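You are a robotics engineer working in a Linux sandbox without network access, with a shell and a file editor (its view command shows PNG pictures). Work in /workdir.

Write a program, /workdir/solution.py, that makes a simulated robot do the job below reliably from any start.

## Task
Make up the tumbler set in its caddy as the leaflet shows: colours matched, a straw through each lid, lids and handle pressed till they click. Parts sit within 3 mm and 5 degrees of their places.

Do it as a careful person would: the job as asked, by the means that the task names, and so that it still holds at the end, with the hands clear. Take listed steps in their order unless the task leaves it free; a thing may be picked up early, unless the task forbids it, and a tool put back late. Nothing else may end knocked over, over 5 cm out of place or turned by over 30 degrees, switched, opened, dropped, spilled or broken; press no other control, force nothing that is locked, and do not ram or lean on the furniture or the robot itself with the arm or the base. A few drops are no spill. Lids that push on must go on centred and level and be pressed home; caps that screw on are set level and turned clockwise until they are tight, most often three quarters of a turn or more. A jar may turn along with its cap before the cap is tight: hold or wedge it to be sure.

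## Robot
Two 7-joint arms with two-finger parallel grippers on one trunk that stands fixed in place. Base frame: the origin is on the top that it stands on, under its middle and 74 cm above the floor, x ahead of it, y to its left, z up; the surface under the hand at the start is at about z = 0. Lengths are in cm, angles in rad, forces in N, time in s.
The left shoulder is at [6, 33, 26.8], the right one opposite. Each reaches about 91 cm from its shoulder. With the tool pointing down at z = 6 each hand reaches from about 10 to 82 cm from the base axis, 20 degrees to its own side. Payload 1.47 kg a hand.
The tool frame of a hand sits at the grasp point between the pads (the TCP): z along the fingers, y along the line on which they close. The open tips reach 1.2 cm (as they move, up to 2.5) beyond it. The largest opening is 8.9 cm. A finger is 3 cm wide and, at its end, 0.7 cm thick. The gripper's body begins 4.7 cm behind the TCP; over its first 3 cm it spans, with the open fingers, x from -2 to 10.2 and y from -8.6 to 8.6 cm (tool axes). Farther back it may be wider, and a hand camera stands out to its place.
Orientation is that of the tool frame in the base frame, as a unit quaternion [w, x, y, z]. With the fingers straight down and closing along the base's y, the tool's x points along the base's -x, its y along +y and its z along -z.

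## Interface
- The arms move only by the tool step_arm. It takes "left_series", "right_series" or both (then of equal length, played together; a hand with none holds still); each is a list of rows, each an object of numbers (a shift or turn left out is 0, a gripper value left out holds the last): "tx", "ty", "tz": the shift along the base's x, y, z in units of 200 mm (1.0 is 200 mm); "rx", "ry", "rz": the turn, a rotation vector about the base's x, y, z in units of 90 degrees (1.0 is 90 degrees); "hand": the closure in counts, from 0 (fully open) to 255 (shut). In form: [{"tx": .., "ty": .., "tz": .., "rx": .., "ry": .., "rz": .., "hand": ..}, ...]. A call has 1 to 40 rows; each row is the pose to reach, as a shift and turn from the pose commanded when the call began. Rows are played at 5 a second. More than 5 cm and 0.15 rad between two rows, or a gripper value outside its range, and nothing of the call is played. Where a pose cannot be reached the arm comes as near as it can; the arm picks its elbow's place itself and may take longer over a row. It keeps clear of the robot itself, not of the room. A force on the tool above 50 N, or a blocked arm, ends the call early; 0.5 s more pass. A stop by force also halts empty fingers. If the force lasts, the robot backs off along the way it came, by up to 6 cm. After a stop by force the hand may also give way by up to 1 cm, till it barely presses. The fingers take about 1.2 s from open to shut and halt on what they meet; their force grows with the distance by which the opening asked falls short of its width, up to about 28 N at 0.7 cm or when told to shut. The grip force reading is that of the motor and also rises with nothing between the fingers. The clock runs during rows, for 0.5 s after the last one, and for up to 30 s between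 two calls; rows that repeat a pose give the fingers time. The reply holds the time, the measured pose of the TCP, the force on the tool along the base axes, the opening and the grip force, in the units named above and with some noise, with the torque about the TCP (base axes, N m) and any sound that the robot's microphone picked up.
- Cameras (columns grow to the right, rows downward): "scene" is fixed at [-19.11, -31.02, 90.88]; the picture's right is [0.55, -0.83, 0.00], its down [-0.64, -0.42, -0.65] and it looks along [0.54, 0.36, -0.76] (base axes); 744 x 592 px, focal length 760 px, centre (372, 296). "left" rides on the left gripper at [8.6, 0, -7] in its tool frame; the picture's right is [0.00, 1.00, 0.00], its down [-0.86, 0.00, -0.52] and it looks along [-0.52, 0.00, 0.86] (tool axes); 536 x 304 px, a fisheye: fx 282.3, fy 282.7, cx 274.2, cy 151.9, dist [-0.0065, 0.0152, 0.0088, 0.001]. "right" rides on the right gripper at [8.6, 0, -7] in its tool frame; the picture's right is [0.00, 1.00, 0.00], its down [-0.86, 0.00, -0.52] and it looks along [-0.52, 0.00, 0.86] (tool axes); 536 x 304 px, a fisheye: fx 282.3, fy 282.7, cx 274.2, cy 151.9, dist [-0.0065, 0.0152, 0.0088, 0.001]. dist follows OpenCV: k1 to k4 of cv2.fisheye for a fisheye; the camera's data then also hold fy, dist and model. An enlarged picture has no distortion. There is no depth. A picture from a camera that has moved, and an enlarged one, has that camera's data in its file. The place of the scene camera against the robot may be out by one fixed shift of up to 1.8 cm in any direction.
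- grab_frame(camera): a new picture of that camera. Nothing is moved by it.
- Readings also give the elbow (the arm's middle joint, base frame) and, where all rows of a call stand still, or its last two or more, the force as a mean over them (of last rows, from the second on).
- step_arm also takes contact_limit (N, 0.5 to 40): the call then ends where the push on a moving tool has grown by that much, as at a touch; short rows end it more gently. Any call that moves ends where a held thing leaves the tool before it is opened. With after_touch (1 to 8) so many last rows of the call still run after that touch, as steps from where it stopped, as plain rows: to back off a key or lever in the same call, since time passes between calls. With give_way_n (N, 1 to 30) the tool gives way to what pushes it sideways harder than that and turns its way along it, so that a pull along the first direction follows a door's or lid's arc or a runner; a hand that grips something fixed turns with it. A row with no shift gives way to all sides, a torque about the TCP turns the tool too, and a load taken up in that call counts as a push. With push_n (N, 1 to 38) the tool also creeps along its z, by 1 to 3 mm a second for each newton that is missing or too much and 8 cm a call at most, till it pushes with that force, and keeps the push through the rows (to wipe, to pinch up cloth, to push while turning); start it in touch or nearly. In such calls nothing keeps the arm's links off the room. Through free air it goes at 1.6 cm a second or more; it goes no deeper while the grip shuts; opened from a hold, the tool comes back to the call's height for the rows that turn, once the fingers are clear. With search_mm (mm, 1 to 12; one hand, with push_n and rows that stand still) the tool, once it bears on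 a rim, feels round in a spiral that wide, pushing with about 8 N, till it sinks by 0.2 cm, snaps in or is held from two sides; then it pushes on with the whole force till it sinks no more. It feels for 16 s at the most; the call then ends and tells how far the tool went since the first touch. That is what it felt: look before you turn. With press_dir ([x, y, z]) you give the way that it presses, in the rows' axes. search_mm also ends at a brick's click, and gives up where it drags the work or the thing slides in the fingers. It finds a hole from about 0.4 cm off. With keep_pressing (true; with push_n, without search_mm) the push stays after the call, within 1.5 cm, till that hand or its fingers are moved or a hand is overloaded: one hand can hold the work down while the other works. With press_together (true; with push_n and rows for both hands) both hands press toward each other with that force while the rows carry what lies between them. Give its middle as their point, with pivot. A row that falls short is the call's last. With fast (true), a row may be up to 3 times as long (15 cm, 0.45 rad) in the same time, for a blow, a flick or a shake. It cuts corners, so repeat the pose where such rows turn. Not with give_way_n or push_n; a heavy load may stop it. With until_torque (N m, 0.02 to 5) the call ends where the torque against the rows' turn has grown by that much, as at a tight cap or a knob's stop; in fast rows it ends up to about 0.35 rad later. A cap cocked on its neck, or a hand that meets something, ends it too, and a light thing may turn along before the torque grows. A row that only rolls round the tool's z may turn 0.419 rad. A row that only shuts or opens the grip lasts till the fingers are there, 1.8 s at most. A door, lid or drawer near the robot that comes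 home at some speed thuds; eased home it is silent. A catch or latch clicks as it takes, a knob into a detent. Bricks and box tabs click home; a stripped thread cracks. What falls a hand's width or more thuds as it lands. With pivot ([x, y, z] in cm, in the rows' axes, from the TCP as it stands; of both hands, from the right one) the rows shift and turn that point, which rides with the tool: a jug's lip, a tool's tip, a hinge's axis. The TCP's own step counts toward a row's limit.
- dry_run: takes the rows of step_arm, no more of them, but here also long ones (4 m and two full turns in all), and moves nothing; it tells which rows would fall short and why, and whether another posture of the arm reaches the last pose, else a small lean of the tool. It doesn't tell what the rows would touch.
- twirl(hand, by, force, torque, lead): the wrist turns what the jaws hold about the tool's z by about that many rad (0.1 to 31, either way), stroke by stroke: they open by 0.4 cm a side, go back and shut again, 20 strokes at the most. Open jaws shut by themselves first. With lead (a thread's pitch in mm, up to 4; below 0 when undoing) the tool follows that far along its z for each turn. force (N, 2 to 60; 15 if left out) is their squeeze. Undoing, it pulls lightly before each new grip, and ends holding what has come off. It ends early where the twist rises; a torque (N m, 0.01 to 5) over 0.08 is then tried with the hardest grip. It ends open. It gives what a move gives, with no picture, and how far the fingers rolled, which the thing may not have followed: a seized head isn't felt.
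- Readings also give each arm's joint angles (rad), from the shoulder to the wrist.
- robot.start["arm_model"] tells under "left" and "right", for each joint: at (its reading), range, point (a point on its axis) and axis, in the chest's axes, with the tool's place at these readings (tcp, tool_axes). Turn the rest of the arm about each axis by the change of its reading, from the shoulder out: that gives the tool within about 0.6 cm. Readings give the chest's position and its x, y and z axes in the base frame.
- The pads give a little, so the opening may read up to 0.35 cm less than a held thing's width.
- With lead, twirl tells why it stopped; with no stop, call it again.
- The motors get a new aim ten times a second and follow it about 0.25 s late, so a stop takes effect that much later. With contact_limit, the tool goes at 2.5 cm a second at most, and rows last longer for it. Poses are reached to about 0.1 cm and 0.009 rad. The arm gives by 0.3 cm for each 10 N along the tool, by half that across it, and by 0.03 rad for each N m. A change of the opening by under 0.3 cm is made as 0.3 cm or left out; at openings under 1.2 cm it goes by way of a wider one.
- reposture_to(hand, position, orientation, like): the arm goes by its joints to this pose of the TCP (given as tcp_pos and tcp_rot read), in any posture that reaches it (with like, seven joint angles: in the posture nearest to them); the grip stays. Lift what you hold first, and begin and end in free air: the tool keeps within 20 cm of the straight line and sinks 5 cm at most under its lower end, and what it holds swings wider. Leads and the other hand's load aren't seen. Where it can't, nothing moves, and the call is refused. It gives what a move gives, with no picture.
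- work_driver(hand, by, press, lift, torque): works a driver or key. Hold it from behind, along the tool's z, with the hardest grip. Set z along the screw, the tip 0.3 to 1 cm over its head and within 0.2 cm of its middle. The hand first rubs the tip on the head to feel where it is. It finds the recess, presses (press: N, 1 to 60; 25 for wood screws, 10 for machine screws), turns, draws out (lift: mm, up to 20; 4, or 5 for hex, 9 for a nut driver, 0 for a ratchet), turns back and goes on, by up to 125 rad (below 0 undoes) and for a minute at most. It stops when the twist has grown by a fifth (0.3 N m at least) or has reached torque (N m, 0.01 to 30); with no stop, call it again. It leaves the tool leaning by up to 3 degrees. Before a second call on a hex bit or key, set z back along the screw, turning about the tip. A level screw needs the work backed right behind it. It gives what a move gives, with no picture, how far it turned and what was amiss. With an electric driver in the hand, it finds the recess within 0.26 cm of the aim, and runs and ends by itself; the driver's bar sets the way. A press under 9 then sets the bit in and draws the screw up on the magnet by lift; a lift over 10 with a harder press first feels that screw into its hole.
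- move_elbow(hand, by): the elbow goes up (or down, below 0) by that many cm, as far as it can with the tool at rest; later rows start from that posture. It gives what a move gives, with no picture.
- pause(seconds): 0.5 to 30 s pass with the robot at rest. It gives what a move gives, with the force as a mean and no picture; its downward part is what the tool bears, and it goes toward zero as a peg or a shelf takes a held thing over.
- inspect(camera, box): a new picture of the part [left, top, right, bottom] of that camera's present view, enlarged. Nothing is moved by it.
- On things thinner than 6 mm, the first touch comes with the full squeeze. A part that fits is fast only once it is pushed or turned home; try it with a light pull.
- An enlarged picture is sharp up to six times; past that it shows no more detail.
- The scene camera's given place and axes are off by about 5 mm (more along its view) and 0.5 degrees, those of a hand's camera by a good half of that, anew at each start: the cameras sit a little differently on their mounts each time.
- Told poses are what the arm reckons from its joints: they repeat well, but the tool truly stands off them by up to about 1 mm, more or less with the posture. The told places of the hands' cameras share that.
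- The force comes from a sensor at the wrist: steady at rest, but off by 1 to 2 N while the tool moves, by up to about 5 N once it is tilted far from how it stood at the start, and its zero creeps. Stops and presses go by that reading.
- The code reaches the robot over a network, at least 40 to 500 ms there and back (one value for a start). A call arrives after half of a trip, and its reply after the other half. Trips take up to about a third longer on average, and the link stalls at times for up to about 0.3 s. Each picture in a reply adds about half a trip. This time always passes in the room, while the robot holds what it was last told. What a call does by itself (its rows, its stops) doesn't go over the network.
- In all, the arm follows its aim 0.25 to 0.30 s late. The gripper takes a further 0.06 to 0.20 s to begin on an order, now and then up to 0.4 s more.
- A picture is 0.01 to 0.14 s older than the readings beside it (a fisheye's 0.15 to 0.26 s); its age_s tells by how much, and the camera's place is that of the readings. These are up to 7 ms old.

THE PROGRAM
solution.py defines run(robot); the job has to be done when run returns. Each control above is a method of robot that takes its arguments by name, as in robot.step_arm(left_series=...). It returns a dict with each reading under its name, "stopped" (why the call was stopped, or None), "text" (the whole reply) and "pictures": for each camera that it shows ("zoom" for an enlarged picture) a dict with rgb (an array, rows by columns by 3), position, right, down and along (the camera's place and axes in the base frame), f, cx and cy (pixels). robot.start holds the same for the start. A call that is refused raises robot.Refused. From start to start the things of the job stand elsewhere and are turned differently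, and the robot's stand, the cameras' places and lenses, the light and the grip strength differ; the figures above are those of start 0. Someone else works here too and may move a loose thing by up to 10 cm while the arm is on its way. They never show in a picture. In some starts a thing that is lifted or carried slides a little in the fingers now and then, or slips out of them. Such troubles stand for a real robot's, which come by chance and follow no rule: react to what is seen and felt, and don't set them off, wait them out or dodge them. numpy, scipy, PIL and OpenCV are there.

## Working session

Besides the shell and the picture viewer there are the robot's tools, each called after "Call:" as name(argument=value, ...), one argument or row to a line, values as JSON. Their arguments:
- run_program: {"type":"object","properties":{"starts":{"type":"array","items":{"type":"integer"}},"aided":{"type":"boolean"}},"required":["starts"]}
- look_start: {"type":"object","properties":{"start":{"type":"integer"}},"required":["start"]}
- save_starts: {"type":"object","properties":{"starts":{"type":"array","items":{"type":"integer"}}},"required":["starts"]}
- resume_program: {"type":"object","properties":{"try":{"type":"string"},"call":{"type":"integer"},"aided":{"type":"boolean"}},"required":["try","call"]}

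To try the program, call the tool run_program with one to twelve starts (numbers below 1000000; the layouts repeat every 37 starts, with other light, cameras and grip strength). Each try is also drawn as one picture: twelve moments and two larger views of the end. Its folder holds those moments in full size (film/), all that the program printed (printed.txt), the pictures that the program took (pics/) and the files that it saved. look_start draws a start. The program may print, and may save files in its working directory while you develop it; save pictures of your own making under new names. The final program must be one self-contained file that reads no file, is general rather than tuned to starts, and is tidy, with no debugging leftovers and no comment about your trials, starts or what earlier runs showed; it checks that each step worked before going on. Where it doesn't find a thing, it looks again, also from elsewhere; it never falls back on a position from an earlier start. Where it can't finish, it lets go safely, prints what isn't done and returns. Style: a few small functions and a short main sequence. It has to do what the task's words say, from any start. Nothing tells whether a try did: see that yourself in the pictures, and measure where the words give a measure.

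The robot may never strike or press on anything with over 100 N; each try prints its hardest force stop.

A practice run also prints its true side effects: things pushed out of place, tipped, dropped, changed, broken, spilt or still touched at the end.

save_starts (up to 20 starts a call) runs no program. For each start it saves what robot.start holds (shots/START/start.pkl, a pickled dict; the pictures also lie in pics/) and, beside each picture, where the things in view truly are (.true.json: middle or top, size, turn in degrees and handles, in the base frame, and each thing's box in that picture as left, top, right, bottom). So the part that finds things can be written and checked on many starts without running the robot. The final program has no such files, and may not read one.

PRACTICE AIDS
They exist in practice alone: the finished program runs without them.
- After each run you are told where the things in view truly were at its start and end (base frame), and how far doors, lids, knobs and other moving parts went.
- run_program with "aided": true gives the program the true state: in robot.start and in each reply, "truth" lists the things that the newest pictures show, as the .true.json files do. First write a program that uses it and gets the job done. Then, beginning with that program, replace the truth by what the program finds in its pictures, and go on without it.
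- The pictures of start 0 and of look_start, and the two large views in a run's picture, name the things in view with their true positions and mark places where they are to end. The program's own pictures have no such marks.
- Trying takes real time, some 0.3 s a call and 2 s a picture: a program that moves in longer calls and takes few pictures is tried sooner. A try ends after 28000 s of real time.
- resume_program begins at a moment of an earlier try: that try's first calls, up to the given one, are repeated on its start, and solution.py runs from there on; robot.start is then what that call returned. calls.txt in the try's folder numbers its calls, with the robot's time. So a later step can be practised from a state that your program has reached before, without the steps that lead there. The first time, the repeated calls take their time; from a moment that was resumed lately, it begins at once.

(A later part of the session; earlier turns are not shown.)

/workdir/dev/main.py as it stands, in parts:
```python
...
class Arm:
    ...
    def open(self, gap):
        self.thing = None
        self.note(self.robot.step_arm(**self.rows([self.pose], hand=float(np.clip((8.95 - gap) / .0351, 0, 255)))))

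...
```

```bash
cd /workdir && sed -n 420,760p solution.py
```

```text
    return pose, agreeing.sum() / (telling.sum() + 1e-9) * min(len(clear) / 20, 1)


def best_fit(views, tubes, guesses, slack):
    """The fit that agrees best, of those from each guess (handicap, pose, reach)."""
    fits = [fit(views, tubes, pose, slack, reach) for _, pose, reach in guesses]
    return fits[np.argmax([share - guess[0] for guess, (_, share) in zip(guesses, fits)])]


def spot(filled, thing, taken=()):
    """Roughly where the thing rests, by its marks alone; None if nowhere."""
    matches = (match(filled, poses, marks, taken) for poses, marks in thing.rests)
    return next((pose for score, pose in matches if score > .7), None)


def seek(filled, views, thing, taken):
    """Of the odd rests that the marks hint at, the one whose outline shows best; None if none does."""
    found = []
    for rests in thing.odd_rests:
        spent = list(taken)
        for _ in range(3):
            score, pose = max((match(filled, *rest, spent) for rest in rests), key=lambda option: option[0])
            if score < .4:
                break
            spent += thing.spine(pose)
            near = sorted(views, key=lambda view: norm(view.pose[:3, 3] - at(pose, thing.top / 2 * Z)))
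            pose, share = best_fit(near[:5], thing.tubes, thing.guesses(pose, 1), FREE)
            found += [(score + 3 * share, pose)] if share > .4 * thing.proof else []
    return max(found, key=lambda option: option[0], default=(0, None))[1]


# ------------------------------------------------------------------ an arm

TRAVEL_HEIGHT, CEILING = 30, 21


def tip(gap):
    """How far the fingers reach beyond the TCP at this opening."""
    return np.interp(gap, (1.6, 3, 5, 5.9, 7, 8.9), (2.5, 2.45, 2.25, 2.1, 1.87, 1.2))


def hand(gap):
    """The gripper, its camera and the wrist as balls (x, y, z, radius) in the tool frame."""
    finger = [(x, gap / 2 + out, tip(gap) - back, radius) for x in (-.8, .8)
              for out, back, radius in ((.45, .7, .7), (.8, 2.2, .9), (1.6, 4.6, 1.4), (2.6, 7.6, 1.7))]
    half = np.array([*finger, (0, 3, -8.6, 3.8)])
    return np.r_[half, half * (1, -1, 1, 1), [(5, 0, -8, 2.4), (8.8, 0, -8, 2.9), (-1.5, 0, -12, 4),
                                              (0, 0, -17, 5), (0, 0, -23, 5.5)]]


class Arm:
    def __init__(self, robot, side):
        self.robot, self.side, self.sign = robot, side, 1 if side == 'left' else -1
        self.base = np.array([6., 33 * self.sign, 0])
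        self.thing = self.grasp = None      # what it holds, and that thing's pose in the tool frame
        self.clicked = self.calibrated = False
        self.note(robot.start)
        self.lens = robot.start['pictures'][side]
        self.camera, self.mount = inv(self.pose) @ camera_pose(self.lens), np.eye(4)
        self.tint = table_tint(self.lens)

    def note(self, reply):
        turn = Rotation.from_quat(np.roll(reply[self.side + '_tcp_rot'], -1)).as_rotvec()
        self.pose = frame(reply[self.side + '_tcp_pos'], turn)
        self.gap, self.force = reply[self.side + '_finger_gap'], np.array(reply[self.side + '_force'])
        self.joints = reply[self.side + '_joint angles']
        self.clicked |= 'snap' in reply['text']

    def polar(self, pose):
        """Radius, azimuth, height, roll and tilt of a pose as the arm's base sees it."""
        x, y, z = pose[:3, 3] - self.base
        local = spin(-np.arctan2(y, x)) @ pose @ DOWN
        roll = np.arctan2(local[1, 0] - local[0, 1], local[0, 0] + local[1, 1])
        if abs(roll) > 155 * DEG and roll * self.sign * self.joints[6] < 0:
            roll -= np.sign(roll) * 2 * np.pi
        return np.r_[np.hypot(x, y), np.arctan2(y, x), z, roll, turn_of(spin(-roll) @ local)]

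    def strain(self, pose):
        """0 for an easy pose, more near the limits of the joints, inf beyond them."""
        radius, azimuth, _, roll = self.polar(pose)[:4]
        shoulder = at(inv(pose), self.base + 26.8 * Z)
        span = np.hypot(norm(shoulder[:2]) - 7.6, shoulder[2] + 24.7)
        if not 10 < span < 63 or abs(roll) > 152 * DEG or abs(azimuth) > 150 * DEG:
            return np.inf
        wrist = norm((at(pose, -25 * Z) - self.base)[:2])
        return .1 * roll ** 2 + max(0, span - 55, 18 - span) * .3 + max(0, 17 - wrist)

    def path(self, start, goal, pace=1):
        """Poses from start to goal, round the arm's base, so that the wrist never winds up."""
        a, b = self.polar(start), self.polar(goal)
        radius, azimuth, z, roll, *tilt = b - a
        count = max(norm([radius, azimuth * max(a[0], b[0]), z]) / 4, (abs(azimuth + roll) + norm(tilt)) / .13)
        poses = [frame(self.base, v[1] * Z) @ frame((v[0], 0, v[2]), v[3] * Z) @ frame(turn=v[4:]) @ DOWN
                 for v in np.linspace(a, b, int(count / pace) + 2)[1:]]
        for pose in poses:
            pose[0, 3] = min(pose[0, 3], max(start[0, 3], goal[0, 3], 40))
        return poses

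    def rows(self, poses, **more):
        shifts = [np.r_[(pose - self.pose)[:3, 3] / 20, turn_of(pose @ inv(self.pose)) / (90 * DEG)]
                  for pose in poses]
        return {self.side + '_series': [dict(zip(('tx', 'ty', 'tz', 'rx', 'ry', 'rz'), map(float, shift)), **more)
                                        for shift in shifts]}

    def can(self, *goals):
        stops = [self.pose, *goals]
        poses = [pose for a, b in zip(stops, stops[1:]) for pose in self.path(a, b, pace=4)]
        return 'every row is in reach' in self.robot.dry_run(**self.rows(poses))['text']

    def play(self, poses, **options):
        """Moves through the poses; returns why it was stopped, if it was."""
        for first in range(0, len(poses), 20):
            reply = self.robot.step_arm(**self.rows(poses[first:first + 20]), **options)
            self.note(reply)
            if self.thing and self.gap < self.width - .35:
                name, self.thing = self.thing.name, None
                raise Miss(f'the {name} slipped out of the fingers')
            if reply['stopped']:
                return reply['stopped']

    def go(self, goal, **options):
        stopped = self.play(self.path(self.pose, goal) + [goal], **options)
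        if stopped or norm((goal - self.pose)[:3, 3]) > .7:
            raise Miss(f'the {self.side} hand did not get through: {stopped or "out of reach"}')

    def creep(self, goal):
        self.go(goal, contact_limit=6)

    def touch(self, goal):
        """Moves straight down toward the goal till something is felt; tells whether it was."""
        start = above(goal, self.pose[2, 3] - goal[2, 3])
        return bool(self.play(self.path(start, goal, pace=.07), contact_limit=5))

    def bear_down(self):
        """Presses down on one spot, harder and harder till something clicks, and eases off the way it came."""
        spot, unloaded, back = self.pose, self.force[2], np.eye(4)
        for _ in range(16):
            if self.force[2] - unloaded > (10 if self.clicked else 40):
                break
            goal = above(spot, self.pose[2, 3] - spot[2, 3] - .22)
            back = back @ self.pose @ inv(goal)
            self.play([goal])
        self.play([back @ self.pose] * 3 + [above(back @ self.pose, 2)])

    def clear(self, pose, thing=None, grasp=None):
        """The pose, raised till the hand and its load pass over all that stands on the table."""
        thing, grasp = (thing, grasp) if thing else (self.thing, self.grasp)
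        lowest = at(pose @ grasp, thing.skin)[:, 2].min() if thing else np.inf
        return above(pose, max(0, TRAVEL_HEIGHT - pose[2, 3], CEILING - lowest))

    def rise(self):
        if self.clear(self.pose)[2, 3] > self.pose[2, 3] + .5:
            self.go(self.clear(self.pose))

    def unwind(self):
        """Brings the elbow back over the shoulder where it has wandered to one side."""
        if abs(self.joints[2]) > 1:
            self.play(self.path(self.pose, above(self.clear(self.pose), 8)))
            _, azimuth, _, roll = self.polar(self.pose)[:4] * self.sign
            with suppress(self.robot.Refused):
                self.note(self.robot.reposture_to(
                    hand=self.side, position=self.pose[:3, 3].tolist(), like=[-azimuth, 0, 0, 2, 0, 1.4, roll],
                    orientation=np.roll(Rotation.from_matrix(self.pose[:3, :3]).as_quat(), 1).tolist()))

    def travel(self, goal):
        self.rise()
        self.go(self.clear(goal))

    def park(self):
        """Goes aside; with a load it stays over the table."""
        place = np.array((28, 40, 40) if self.thing else (14, 62, 40)) * (1, self.sign, 1)
        if norm((self.pose[:3, 3] - place)[:2]) > 2:
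            self.travel(pointing(place, 75 * DEG * self.sign * (not self.thing)))

    def open(self, gap):
        self.thing = None
        self.note(self.robot.step_arm(**self.rows([self.pose], hand=float(np.clip((8.95 - gap) / .0351, 0, 255)))))

    def back_off(self):
        """Draws an empty hand back from whatever it has reached for."""
        if not self.thing:
            self.open(self.gap + 2)
            self.play(self.path(self.pose, self.pose @ frame(-7 * Z)))

    def seize(self, thing, pose, width):
        self.open(0)
        if abs(self.gap - width) > .35:
            raise Miss(f'the fingers missed the {thing.name}')
        grasp = inv(self.pose) @ pose
        grasp = frame(turn=np.cross(grasp[:3, 2], unit(grasp[:3, 2] * (X + Z)))) @ grasp   # the pads square it
        self.thing, self.grasp, self.width = thing, frame(-grasp[1, 3] * Y) @ grasp, self.gap

    def balls(self):
        """The hand with its load, as balls in the tool frame."""
        skin = at(self.grasp, self.thing.skin[::5])
        return np.r_[hand(self.width + LEEWAY), np.c_[skin, np.full(len(skin), .3)]]

    def aimed(self, pose, point, ray):
        """The pose, shifted level till the camera sees the point along this ray (tool axes)."""
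        eye, ray = (pose @ self.camera)[:3, 3], pose[:3, :3] @ ray
        return frame(point - eye - ray * (point[2] - eye[2]) / ray[2]) @ pose

    def look(self, points=None):
        """A view, enlarged round the points if they fill a small enough part of it."""
        picture = None
        if points is not None:
            spots = pixels(self.lens, self.pose @ self.camera, points)
            height, width = self.lens['rgb'].shape[:2]
            low, high = spots.min(0).clip(0), np.minimum(spots.max(0), (width, height))
            size = int(max(80, (high - low).max() + 40))
            if size <= height:
                left, top = np.clip((low + high - size) / 2, 0, (width - size, height - size)).astype(int).tolist()
                box = [left, top, left + size, top + size]
                picture = self.robot.inspect(camera=self.side, box=box)['pictures']['zoom']
        picture = picture or self.robot.grab_frame(camera=self.side)['pictures'][self.side]
        self.pose = camera_pose(picture) @ inv(self.camera)
        return View(self, picture)

    def find(self, thing, guess, others=()):
        """The thing's exact pose near the guess or one of the others; a Miss if the camera does not show it there."""
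        view = self.look(at(guess, thing.skin))
        guesses = thing.guesses(guess) + [(.15, pose, .8) for pose in others]
        guesses += [(.05, guess @ spin(roll), .8) for roll in thing.rolls if not stands(guess)]
        pose, share = best_fit([view], thing.tubes, guesses, STANDING if plumb(guess) else thing.slack)
        if plumb(guess) and share < 1.3 * thing.proof:
            askew, better = best_fit([view], thing.tubes, thing.guesses(pose), thing.slack)
            pose, share = (askew, better) if better > share + .1 and abs(askew[2, 2]) < .996 else (pose, share)
        if share < thing.proof:
            raise Miss(f'the {thing.name} is not where it should be')
        return pose

    def regard(self):
        """Sees how the load hangs in the fingers, as it may have slid or swung there."""
        load = self.pose @ self.grasp
        pads = upright(self.pose @ frame(Z))
        tubes = [tube._replace(pose=inv(pads) @ load @ tube.pose) for tube in self.thing.tubes]
        guesses = [(.02 * abs(slid) + .05 * abs(swung), pads @ frame(slid * Z, swung * DEG * Y), .35)
                   for slid in (0, -.5, .5, -1, 1, 1.5) for swung in (0, -1.5, 1.5, -3, 3, -5, 5)]
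        view = self.look(at(load, self.thing.skin))
        seen, share = best_fit([view], tubes, guesses, (.25, .1, .5, .004, .015, .004))
        if share > .3:
            self.grasp = inv(self.pose) @ seen @ inv(pads) @ load


# ------------------------------------------------------------------ the job

SURVEY = ((19, 12, 180), (19, -2, -90), (19, 10, 0), (44, 13, -90), (40, 22, 0), (32, 50, 90))
LEANS = np.radians([0, 15, -15, 30, -30])
SWINGS = np.radians([5, -5, 10, -10, 15, -15, 20, -20, 25, -25, 30, -30])    # of a load between the pads
PECKS = (0 * X, .25 * X, -.25 * X, .25 * Y, -.25 * Y)
LEEWAY = 1.8            # how much wider than a thing the fingers open round it
MEETING = np.array([33., 0, 42])
MAST = hoop(6.5, 40, 24) - 2 * X
TRIES = 9               # for each kind of part


def grips(thing):
    """Poses in which a hand can take the thing as it rests, each with a cost."""
    if stands(thing.pose):
        height = thing.hold if thing.pose[2, 2] > 0 else thing.top - thing.hold
        ways = [(0, height, 0, heading, 0) for heading in HEADINGS]
    else:
        along = np.arctan2(thing.pose[1, 2], thing.pose[0, 2])
        sways = (0, .35, -.35) if thing.girth > 3 else (0,)
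        ways = [(abs(2 * share - 1) + 4 * abs(sway), share * thing.top, 1, along + flip, sway)
                for share, flip, sway in product((.1, .2, .3, .4, .5, .6), (0, np.pi), sways)]
    tips = lattice((-1.5, 1.5), np.array((-1, 1)) * (thing.span + LEEWAY + 1.4) / 2, [tip(thing.span)])
    for lean, (cost, height, lift, heading, sway) in product(LEANS, ways):
        pose = pointing(at(thing.pose, height * Z), heading, lean) @ spin(sway, X)
        up = unit(Z - pose[:3, 1] * pose[2, 1])
        cost += 3 * abs(lean) + .5 * lift * max(0, pose[0, 3] - 42)
        yield cost, frame(up * max(lift, (.2 - at(pose, tips)[:, 2].min()) / up[2])) @ pose


class Job:
    def __init__(self, robot):
        self.robot, self.arms = robot, [Arm(robot, 'left'), Arm(robot, 'right')]
        self.caddy, self.wood, self.lost = Caddy(), np.zeros((0, 3)), True
        self.shifts = cycle([0 * X, 3 * X, 2 * (X - Y - Z), 2 * (X + Y - Z)])     # each survey from other places
        self.tumblers = [Tumbler(colour, ring) for colour, ring in self.caddy.rings.items()]
        self.lids = [Lid(*pair) for pair in zip(RING_ANGLES, self.tumblers)]
        self.straws = [Straw(*pair) for pair in zip(RING_ANGLES, self.lids)]
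        self.handle = Handle(self.caddy.socket)
        self.parts = [*self.tumblers, *self.lids, *self.straws, self.handle]
        self.things = [self.caddy, self.caddy.socket, *self.caddy.rings.values(), *self.parts]

    def holder(self, thing):
        return next((arm for arm in self.arms if arm.thing is thing), None)

    def other(self, arm):
        return self.arms[arm is self.arms[0]]

    def use(self, arm):
        """Makes room for this arm and readies it."""
        self.other(arm).park()
        arm.unwind()
        return arm

    # ---- finding things

    def survey(self):
        """Looks over the whole table with both hands and finds the caddy and the loose parts."""
        views, shift = [], next(self.shifts)
        for arm in self.arms:
            arm.rise()
        for arm, (x, y, heading) in product(self.arms, SURVEY):
            self.use(arm).travel(pointing(shift + (x, y * arm.sign, 42), heading * DEG * arm.sign))
            views.append(arm.look())
        self.caddy.pose = spot(fuse(views), self.caddy)
        if self.caddy.pose is None:
            raise Miss('the caddy is not to be seen')
        self.locate_caddy(views, 1.5)
        for arm in self.arms[::-1]:
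            if not arm.calibrated:
                self.calibrate(arm)
        self.locate_parts(views)

    def locate_parts(self, views):
        filled = fuse(views)
        self.wood = GRID[..., 3, :][filled[SHADES.index('wood'), ..., 3] > .5] + .5 * Z
        filled[SHADES.index('dark'), cells_near(self.caddy.pose[:3, 3], 10)] *= .4
        for arm in self.arms:
            filled[SHADES.index('line'), cells_near(arm.base, 11)] = 0
        taken, plate = [], list(at(self.caddy.pose, np.r_[hoop(2.5, 0), hoop(7, 0)]))
        for part in [self.handle, *self.parts[:-1]]:
            if not part.seated and not self.holder(part):
                part.pose = spot(filled, part, taken + plate)
                if part.pose is None and part.host.seated:
                    part.pose = seek(filled, views, part, taken)
                taken += [] if part.pose is None else part.spine(part.pose)

    def locate_caddy(self, views, reach, mount_slack=(0,) * 6):
        """Fits the caddy with all that is seated in it."""
        self.follow()
        tubes = [tube._replace(pose=inv(self.caddy.pose) @ thing.pose @ tube.pose) for thing in self.things
                 if thing.seated or thing is self.caddy for tube in thing.tubes]
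        self.caddy.pose, share = fit(views, tubes, self.caddy.pose, TURNING, reach, mount_slack)
        self.follow()
        return share

    def follow(self):
```

```bash
cd /workdir && sed -n 760,1066p solution.py
```

```text
    def follow(self):
        for thing in self.things:
            if thing.seated:
                thing.pose = thing.seat

    def calibrate(self, arm):
        """Finds how the arm's camera sits on its hand, from views all round the caddy."""
        centre, views = self.caddy.pose[:3, 3], []
        azimuth = arm.polar(self.caddy.pose)[1]
        for roll, height, slant in ((130, 30, .36), (45, 38, .27), (-45, 30, .53), (-130, 36, .36)):
            heading = azimuth + roll * DEG * arm.sign
            poses = [arm.aimed(pointing(height * Z, heading, lean), centre, Z - slant * X) for lean in LEANS]
            for pose in poses:
                if arm.strain(pose) < np.inf and self.use(arm).can(pose):
                    arm.travel(pose)
                    views.append(arm.look(at(self.caddy.pose, self.caddy.skin)))
                    break
        if len(views) < 2 or self.locate_caddy(views, 1, (.3, .3, .3, .006, .006, .006)) < .4:
            arm.mount = np.eye(4)
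            raise Miss('the caddy is not where it should be')
        arm.calibrated = True

    # ---- choosing how to stand

    def crowding(self, arm, pose, balls, thing):
        """0 where the balls of a hand have room, more the nearer they come to anything but the thing."""
        tops = [MAST, self.wood, hoop(6, 30, 24) + arm.base, hoop(14, 70, 48) + self.other(arm).base]
        tops = np.concatenate(tops + [at(other.pose, other.skin) for other in self.things
                                      if other is not thing and other.pose is not None])
        centres, radii = at(pose, balls[:, :3]), balls[:, 3]
        tops = tops[((tops > centres.min(0) - 8) & (tops < centres.max(0) + 8))[:, :2].all(1)]
        offsets = centres[:, None] - tops
        offsets[..., 2] = offsets[..., 2].clip(0)
        room = (norm(offsets, axis=2) - radii[:, None]).min(1, initial=2)
        # The leaflet and the boxes stand somewhere behind the parts.
        backdrop = np.minimum(max(44, pose[0, 3] + 4) + centres[:, 2] / 1.9, max(52, pose[0, 3] + 5))
        behind = np.maximum(backdrop - centres[:, 0], centres[:, 2] - 19) - radii
        return 1.5 * norm((2 - room) ** 2) + .5 * max(0, 1 - behind.min()) ** 2

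    def ranked(self, options, balls, thing, grasp=None):
        """The options (cost, arm, pose) that are in reach, from above too, with their full cost; the best first."""
        kept = []
        for cost, arm, pose in options:
            raised = arm.clear(pose, thing, inv(pose) @ thing.pose if grasp is None else grasp)
            cost += arm.strain(pose) + arm.strain(raised)
            if cost < np.inf:
                kept.append((cost + self.crowding(arm, pose, balls, thing), arm, pose))
        return sorted(kept, key=lambda option: option[0])

    def picks(self, thing):
        """Options for taking the thing as it rests; grips that have failed before come later."""
        options = [(cost + 3 * sum(norm(at(pose - old, (5, 0, -8))) < 3 for old in thing.tried), arm, pose)
                   for cost, pose in grips(thing) for arm in self.arms]
        return self.ranked(options, hand(thing.span + LEEWAY), thing)

    def puts(self, arm, thing, grasp=None):
        """Options for seating the thing held thus, or else held straight from its top."""
        grasp = inv(pointing(thing.hold * Z, 90 * DEG)) if grasp is None else grasp
        options = [(0, arm, thing.seat @ spin(turn) @ inv(grasp)) for turn in thing.turns]
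        return self.ranked(options, hand(thing.width + LEEWAY), thing, grasp)

    def plans(self, thing):
        """Ways (arm, pose, grasp) to take the thing, with a leaning toward the arm that seats it with more ease."""
        efforts = {arm: min([99, *(cost for cost, *_ in self.puts(arm, thing))]) for arm in self.arms}
        found = []
        for cost, arm, pose in self.picks(thing):
            grasp = inv(pose) @ thing.pose
            effort = efforts[arm if by_top(grasp) else self.other(arm)]
            found.append((cost + min(effort - min(efforts.values()), 2), arm, pose, grasp))
        return [plan for _, *plan in sorted(found, key=lambda option: option[0])]

    def meetings(self, giver, thing, grasp):
        """Poses (giver, taker) in which the other arm can take the thing by its top."""
        taker, found = self.other(giver), []
        for turn in thing.turns:
            grips = inv(grasp), pointing(thing.hold * Z, turn + 90 * DEG)
            down, across = (grips[0] + grips[1])[:3, :3] @ (Z - .1 * X), (grips[1] - grips[0])[:3, 2]
            level = Rotation.align_vectors([-Z, giver.sign * Y], [down, across])[0]
            pose = frame(MEETING, level.as_rotvec()) @ frame(-(grips[0] + grips[1])[:3, 3] / 2)
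            give, take = (pose @ grip for grip in grips)
            balls = np.r_[hand(thing.width), hand(thing.width + 3)]
            apart = norm(at(give, balls[:, :3])[:, None] - at(take, balls[:, :3]), axis=2) - balls[:, 3:] - balls[:, 3]
            cost = giver.strain(give) + taker.strain(take)
            if cost < np.inf and apart.min() > 1.5:
                found.append((cost, give, take))
        return [poses for _, *poses in sorted(found, key=lambda option: option[0])]

    def leads_on(self, arm, thing, grasp, direct):
        """Whether the thing, held thus, can be brought upright and, if direct, on to its seat."""
        if by_top(grasp):
            return not direct or self.puts(arm, thing, grasp)
        if not direct or self.puts(self.other(arm), thing):
            return self.meetings(arm, thing, grasp)

    # ---- the steps

    def pick(self, thing):
        for direct, (arm, pose, grasp) in product((True, False), self.plans(thing)):
            if self.leads_on(arm, thing, grasp, direct) and self.use(arm).can(arm.clear(pose), pose):
                break
        else:
            raise Miss(f'the {thing.name} is out of reach')
        thing.tried.append(pose)
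        arm.open(thing.span + LEEWAY)
        arm.travel(above(pose, 9))
        arm.unwind()
        arm.creep(above(pose, 9))
        before, thing.pose = on_axis(thing.pose, pose[:3, 3]), arm.find(thing, thing.pose)
        pose = frame((on_axis(thing.pose, before) - before) * (1, 1, 0)) @ pose
        arm.creep(above(pose, .8))
        if arm.touch(pose):
            arm.go(above(arm.pose, .3))
        arm.find(thing, thing.pose)
        arm.seize(thing, thing.pose, thing.span)
        self.lift(arm)
        return arm

    def lift(self, arm):
        """Lifts the load, one that was lying a little away from its neighbours."""
        thing, balls = arm.thing, arm.balls()
        ways = [frame(shift) @ arm.pose for shift in [2 * Z, *(() if stands(thing.pose) else hoop(1, 2, 8))]]
        thing.pose = None
        arm.go(min(ways, key=lambda pose: self.crowding(arm, pose, balls, thing)))
        arm.rise()

    def hand_over(self, giver):
        """Passes a thing that was lying to the other hand, which takes it by its top."""
        taker, thing = self.other(giver), giver.thing
        taker.unwind()
        for give, take in self.meetings(giver, thing, giver.grasp):
            if self.use(giver).can(give):
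                break
        else:
            self.set_down(giver)
            raise Miss(f'the {thing.name} cannot be passed on')
        grip = inv(give @ giver.grasp) @ take
        giver.travel(give)
        taker.open(thing.width + 3)
        taker.travel(take @ frame(-14 * Z))
        taker.go(take @ frame(-7 * Z))
        swung = [giver.pose @ frame(Z, swing * Y) @ frame(-Z) @ giver.grasp for swing in SWINGS]
        seen = taker.find(thing, giver.pose @ giver.grasp, swung)
        giver.grasp = inv(giver.pose) @ seen
        if norm(turn_of(inv(take) @ seen @ grip)) > 25 * DEG:
            raise Misfit(f'the {thing.name} lies in the fingers another way round')
        taker.go(seen @ grip @ frame(-5 * Z))
        taker.creep(seen @ grip)
        taker.seize(thing, seen, thing.width)
        giver.open(giver.width + 3.5)
        giver.go(giver.pose @ frame(-8 * Z))
        giver.park()
        return taker

    def place(self, arm):
        thing, host = arm.thing, arm.thing.host
        mouth = at(thing.seat, thing.depth * Z)
        aside = .75 * min(arm.grasp[0, 2], 0)       # a load that leans toward the camera blocks the straight view
        for (*_, pose), side in product(self.puts(arm, thing, arm.grasp), (aside, -aside)):
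            outlook = arm.aimed(arm.clear(upright(pose)), mouth, (-.16, side, 1))
            if self.use(arm).can(outlook, arm.clear(pose), pose):
                break
        else:
            self.set_down(arm)
            raise Miss(f'the {arm.side} hand cannot bring the {thing.name} to its place')
        turn = inv(thing.seat) @ pose @ arm.grasp
        arm.travel(outlook)
        if thing is self.handle:
            self.locate_caddy([arm.look(at(self.caddy.pose, self.caddy.skin))], .8)
        host.pose = arm.find(host, host.pose)
        arm.regard()
        goal, thing.offered = thing.seat @ turn @ inv(arm.grasp), True
        self.insert(arm, goal)
        arm.open(arm.width + LEEWAY)
        arm.go(above(goal, 9))
        self.confirm(arm, thing)

    def insert(self, arm, goal):
        """Lowers the load into its seat; where it lands on the rim, it tries a little to each side."""
        thing, arm.clicked = arm.thing, False
        arm.go(arm.clear(goal))
        arm.creep(above(goal, thing.depth + 2.5))
        for peck in PECKS:
            aim = frame(goal[:3, :3] @ peck * (1, 1, 0)) @ goal
            if not arm.touch(above(aim, -1.5)):
                raise Miss(f'the place of the {thing.name} is not where it should be')
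            height, thing.clicked = arm.pose[2, 3] - goal[2, 3], arm.clicked
            if thing.clicked or height < np.clip(thing.depth - .8, 1, 2):
                return
            arm.go(above(aim, height + 1.2))
        raise Misfit(f'the {thing.name} did not go into its place')

    def confirm(self, arm, thing):
        """Makes sure that the thing is in its seat."""
        thing.pose, ends = arm.find(thing, thing.seat), [0 * Z, thing.top * Z]
        thing.seated = norm(at(thing.pose, ends) - at(thing.seat, ends), axis=1).max() < .7
        if not thing.seated:
            raise Miss(f'the {thing.name} sits askew')

    def visit(self, thing, gap):
        """Brings a hand over the thing's seat; returns its arm, and its pose with the fingertips on the thing."""
        top = at(thing.seat, (thing.top + tip(gap)) * Z)
        yaw = np.arctan2(thing.seat[1, 0], thing.seat[0, 0])
        options = [(0, arm, pointing(top, yaw + turn)) for arm in self.arms for turn in thing.turns]
        for _, arm, pose in self.ranked(options, hand(gap), thing):
            if self.use(arm).can(arm.clear(above(pose, 9)), pose):
                arm.travel(above(pose, 9))
                arm.open(gap + 3)
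                return arm, pose
        raise Miss(f'the {thing.name} is out of reach')

    def put(self, thing):
        arm = self.holder(thing)
        if arm is None and thing.offered:
            thing.offered = False
            with suppress(Miss):
                return self.confirm(self.visit(thing, thing.width)[0], thing)
        if arm is None:
            if thing.pose is None:
                raise Miss(f'the {thing.name} is not to be seen')
            arm = self.pick(thing)
        if not by_top(arm.grasp):
            arm = self.hand_over(arm)
        self.place(arm)

    def press(self, thing):
        """Presses the thing home with the fingertips, a little harder each time till it clicks."""
        arm, pose = self.visit(thing, thing.press_gap)
        self.confirm(arm, thing)
        pose = frame((thing.pose - thing.seat)[:3, 3]) @ pose
        arm.open(thing.press_gap)
        arm.creep(above(pose, 2))
        arm.clicked = False
        if not arm.touch(above(pose, -.8)):
            raise Miss(f'the {thing.name} is not where it should be')
        arm.bear_down()
        thing.clicked = arm.clicked
        if not thing.clicked:
            raise Misfit(f'the {thing.name} did not click')

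    def set_down(self, arm):
        """Stands or lays the load on an empty part of the table, where the other hand can reach it too."""
        thing, skin = arm.thing, at(arm.grasp, arm.thing.skin)
        lean = 0 if not by_top(arm.grasp) else np.arcsin(arm.grasp[0, 2]) if thing.width > 2 else 72 * DEG
        poses = [pointing((x, y * arm.sign, 0), heading, lean)
                 for x, y, heading in product(range(15, 50, 5), range(-20, 45, 5), HEADINGS[::3])]
        poses = [above(pose, -at(pose, skin)[:, 2].min()) for pose in poses]
        options = [(min(self.other(arm).strain(pose), 5), arm, pose) for pose in poses]
        for *_, pose in self.ranked(options, arm.balls(), thing, arm.grasp):
            if self.use(arm).can(arm.clear(pose), pose):
                arm.travel(pose)
                arm.creep(above(pose, 4))
                arm.touch(above(pose, -1))
                return arm.open(arm.width + LEEWAY)

    def turn(self, part):
        """0 for a part that is under way, 1 for one that is free to take, 2 for one that is hemmed in or lost."""
        if part.offered or self.holder(part):
            return 0
        return 1 if part.pose is not None and any(cost < 8 for cost, *_ in self.picks(part)) else 2

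    def advance(self, parts):
        """Does the next step with these parts."""
        part = min((part for part in parts if not part.done), key=self.turn)
        self.press(part) if part.seated else self.put(part)

    def regroup(self, unload):
        """Draws the empty hands back and, if asked to, puts down what the others hold."""
        for arm in self.arms:
            arm.back_off()
        for arm in self.arms:
            if arm.thing and unload:
                self.set_down(arm)

    def work(self, parts):
        """Puts in all these parts; after a miss it backs off, looks over the table and tries again."""
        for misses in range(TRIES):
            try:
                if misses:
                    self.regroup(unload=misses % 4 == 0)    # a load that keeps failing is taken anew
                if self.lost:
                    self.survey()
                self.lost = False
                while not all(part.done for part in parts):
                    self.advance(parts)
                return True
            except (Miss, self.robot.Refused) as miss:
                print('Trouble:', miss)
                self.lost = misses % 2 or not isinstance(miss, Misfit)
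        return False

    def finish(self):
        """Puts down whatever is still held and takes the hands away."""
        with suppress(Miss, self.robot.Refused):
            self.regroup(unload=True)
        for arm in self.arms:
            with suppress(Miss, self.robot.Refused):
                arm.park()


def run(robot):
    job = Job(robot)
    for parts in (job.tumblers, job.lids, job.straws, [job.handle]):
        if not job.work(parts):
            break
    job.finish()
    missing = [part.name for part in job.parts if not part.done]
    print('Not done: ' + ', '.join(missing) if missing else 'The set is made up.')
```

```bash
cd /workdir && python3 - <<'E'
import glob
from PIL import Image, ImageDraw
fs=sorted(glob.glob('runs/044_start*/film/11_*.png'))
print([Image.open(f).size for f in fs][:2])
W,H=480,360
sheet=Image.new('RGB',(W*4,H*3))
for i,f in enumerate(fs):
    im=Image.open(f).convert('RGB').resize((W,H))
    ImageDraw.Draw(im).text((5,5),f.split('/')[1],fill='red')
    sheet.paste(im,((i%4)*W,(i//4)*H))
sheet.save('tmp/end044.png')
E
cat runs/044_start1021/printed.txt; echo ----; cat runs/044_start1028/printed.txt; cat tmp/lg.py; cat tmp/stub.py; cat tmp/d26.py
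```

```text
[(640, 400), (640, 400)]
Trouble: the pink lid is not where it should be
The set is made up.
----
Trouble: the green tumbler slipped out of the fingers
Trouble: the blue tumbler slipped out of the fingers
Trouble: the pink lid is not where it should be
Trouble: the blue tumbler is not where it should be
Trouble: the blue lid is not where it should be
Trouble: the blue lid is not where it should be
Trouble: the blue straw slipped out of the fingers
Trouble: the blue straw slipped out of the fingers
The set is made up.
import sys
run,frm,n=sys.argv[1],sys.argv[2],int(sys.argv[3]); back=int(sys.argv[4]) if len(sys.argv)>4 else 0
L=open(f'/workdir/runs/{run}/log.txt').read().split('\n')
i=[k for k,l in enumerate(L) if frm in l][0]-back
print('=====',run); print('\n'.join(l[:230] if 'dry' in l or 'scores' in l else l[:150] for l in L[i:i+n]))
import sys
sys.path.insert(0,'/workdir/dev')
from harness import run
import sys; sys.path.insert(0,'/workdir/tmp')
from over import *
ims=[]
for a in sys.argv[1:]:
    run,ns=a.split(':'); ns=[int(n) for n in ns.split(',')]
    ims+=[im for f in pickle.load(open(f'/workdir/runs/{run}/fits.pkl','rb')) if f['n'] in ns for im in draw(f,size=380)]
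sheet(ims,4)
```

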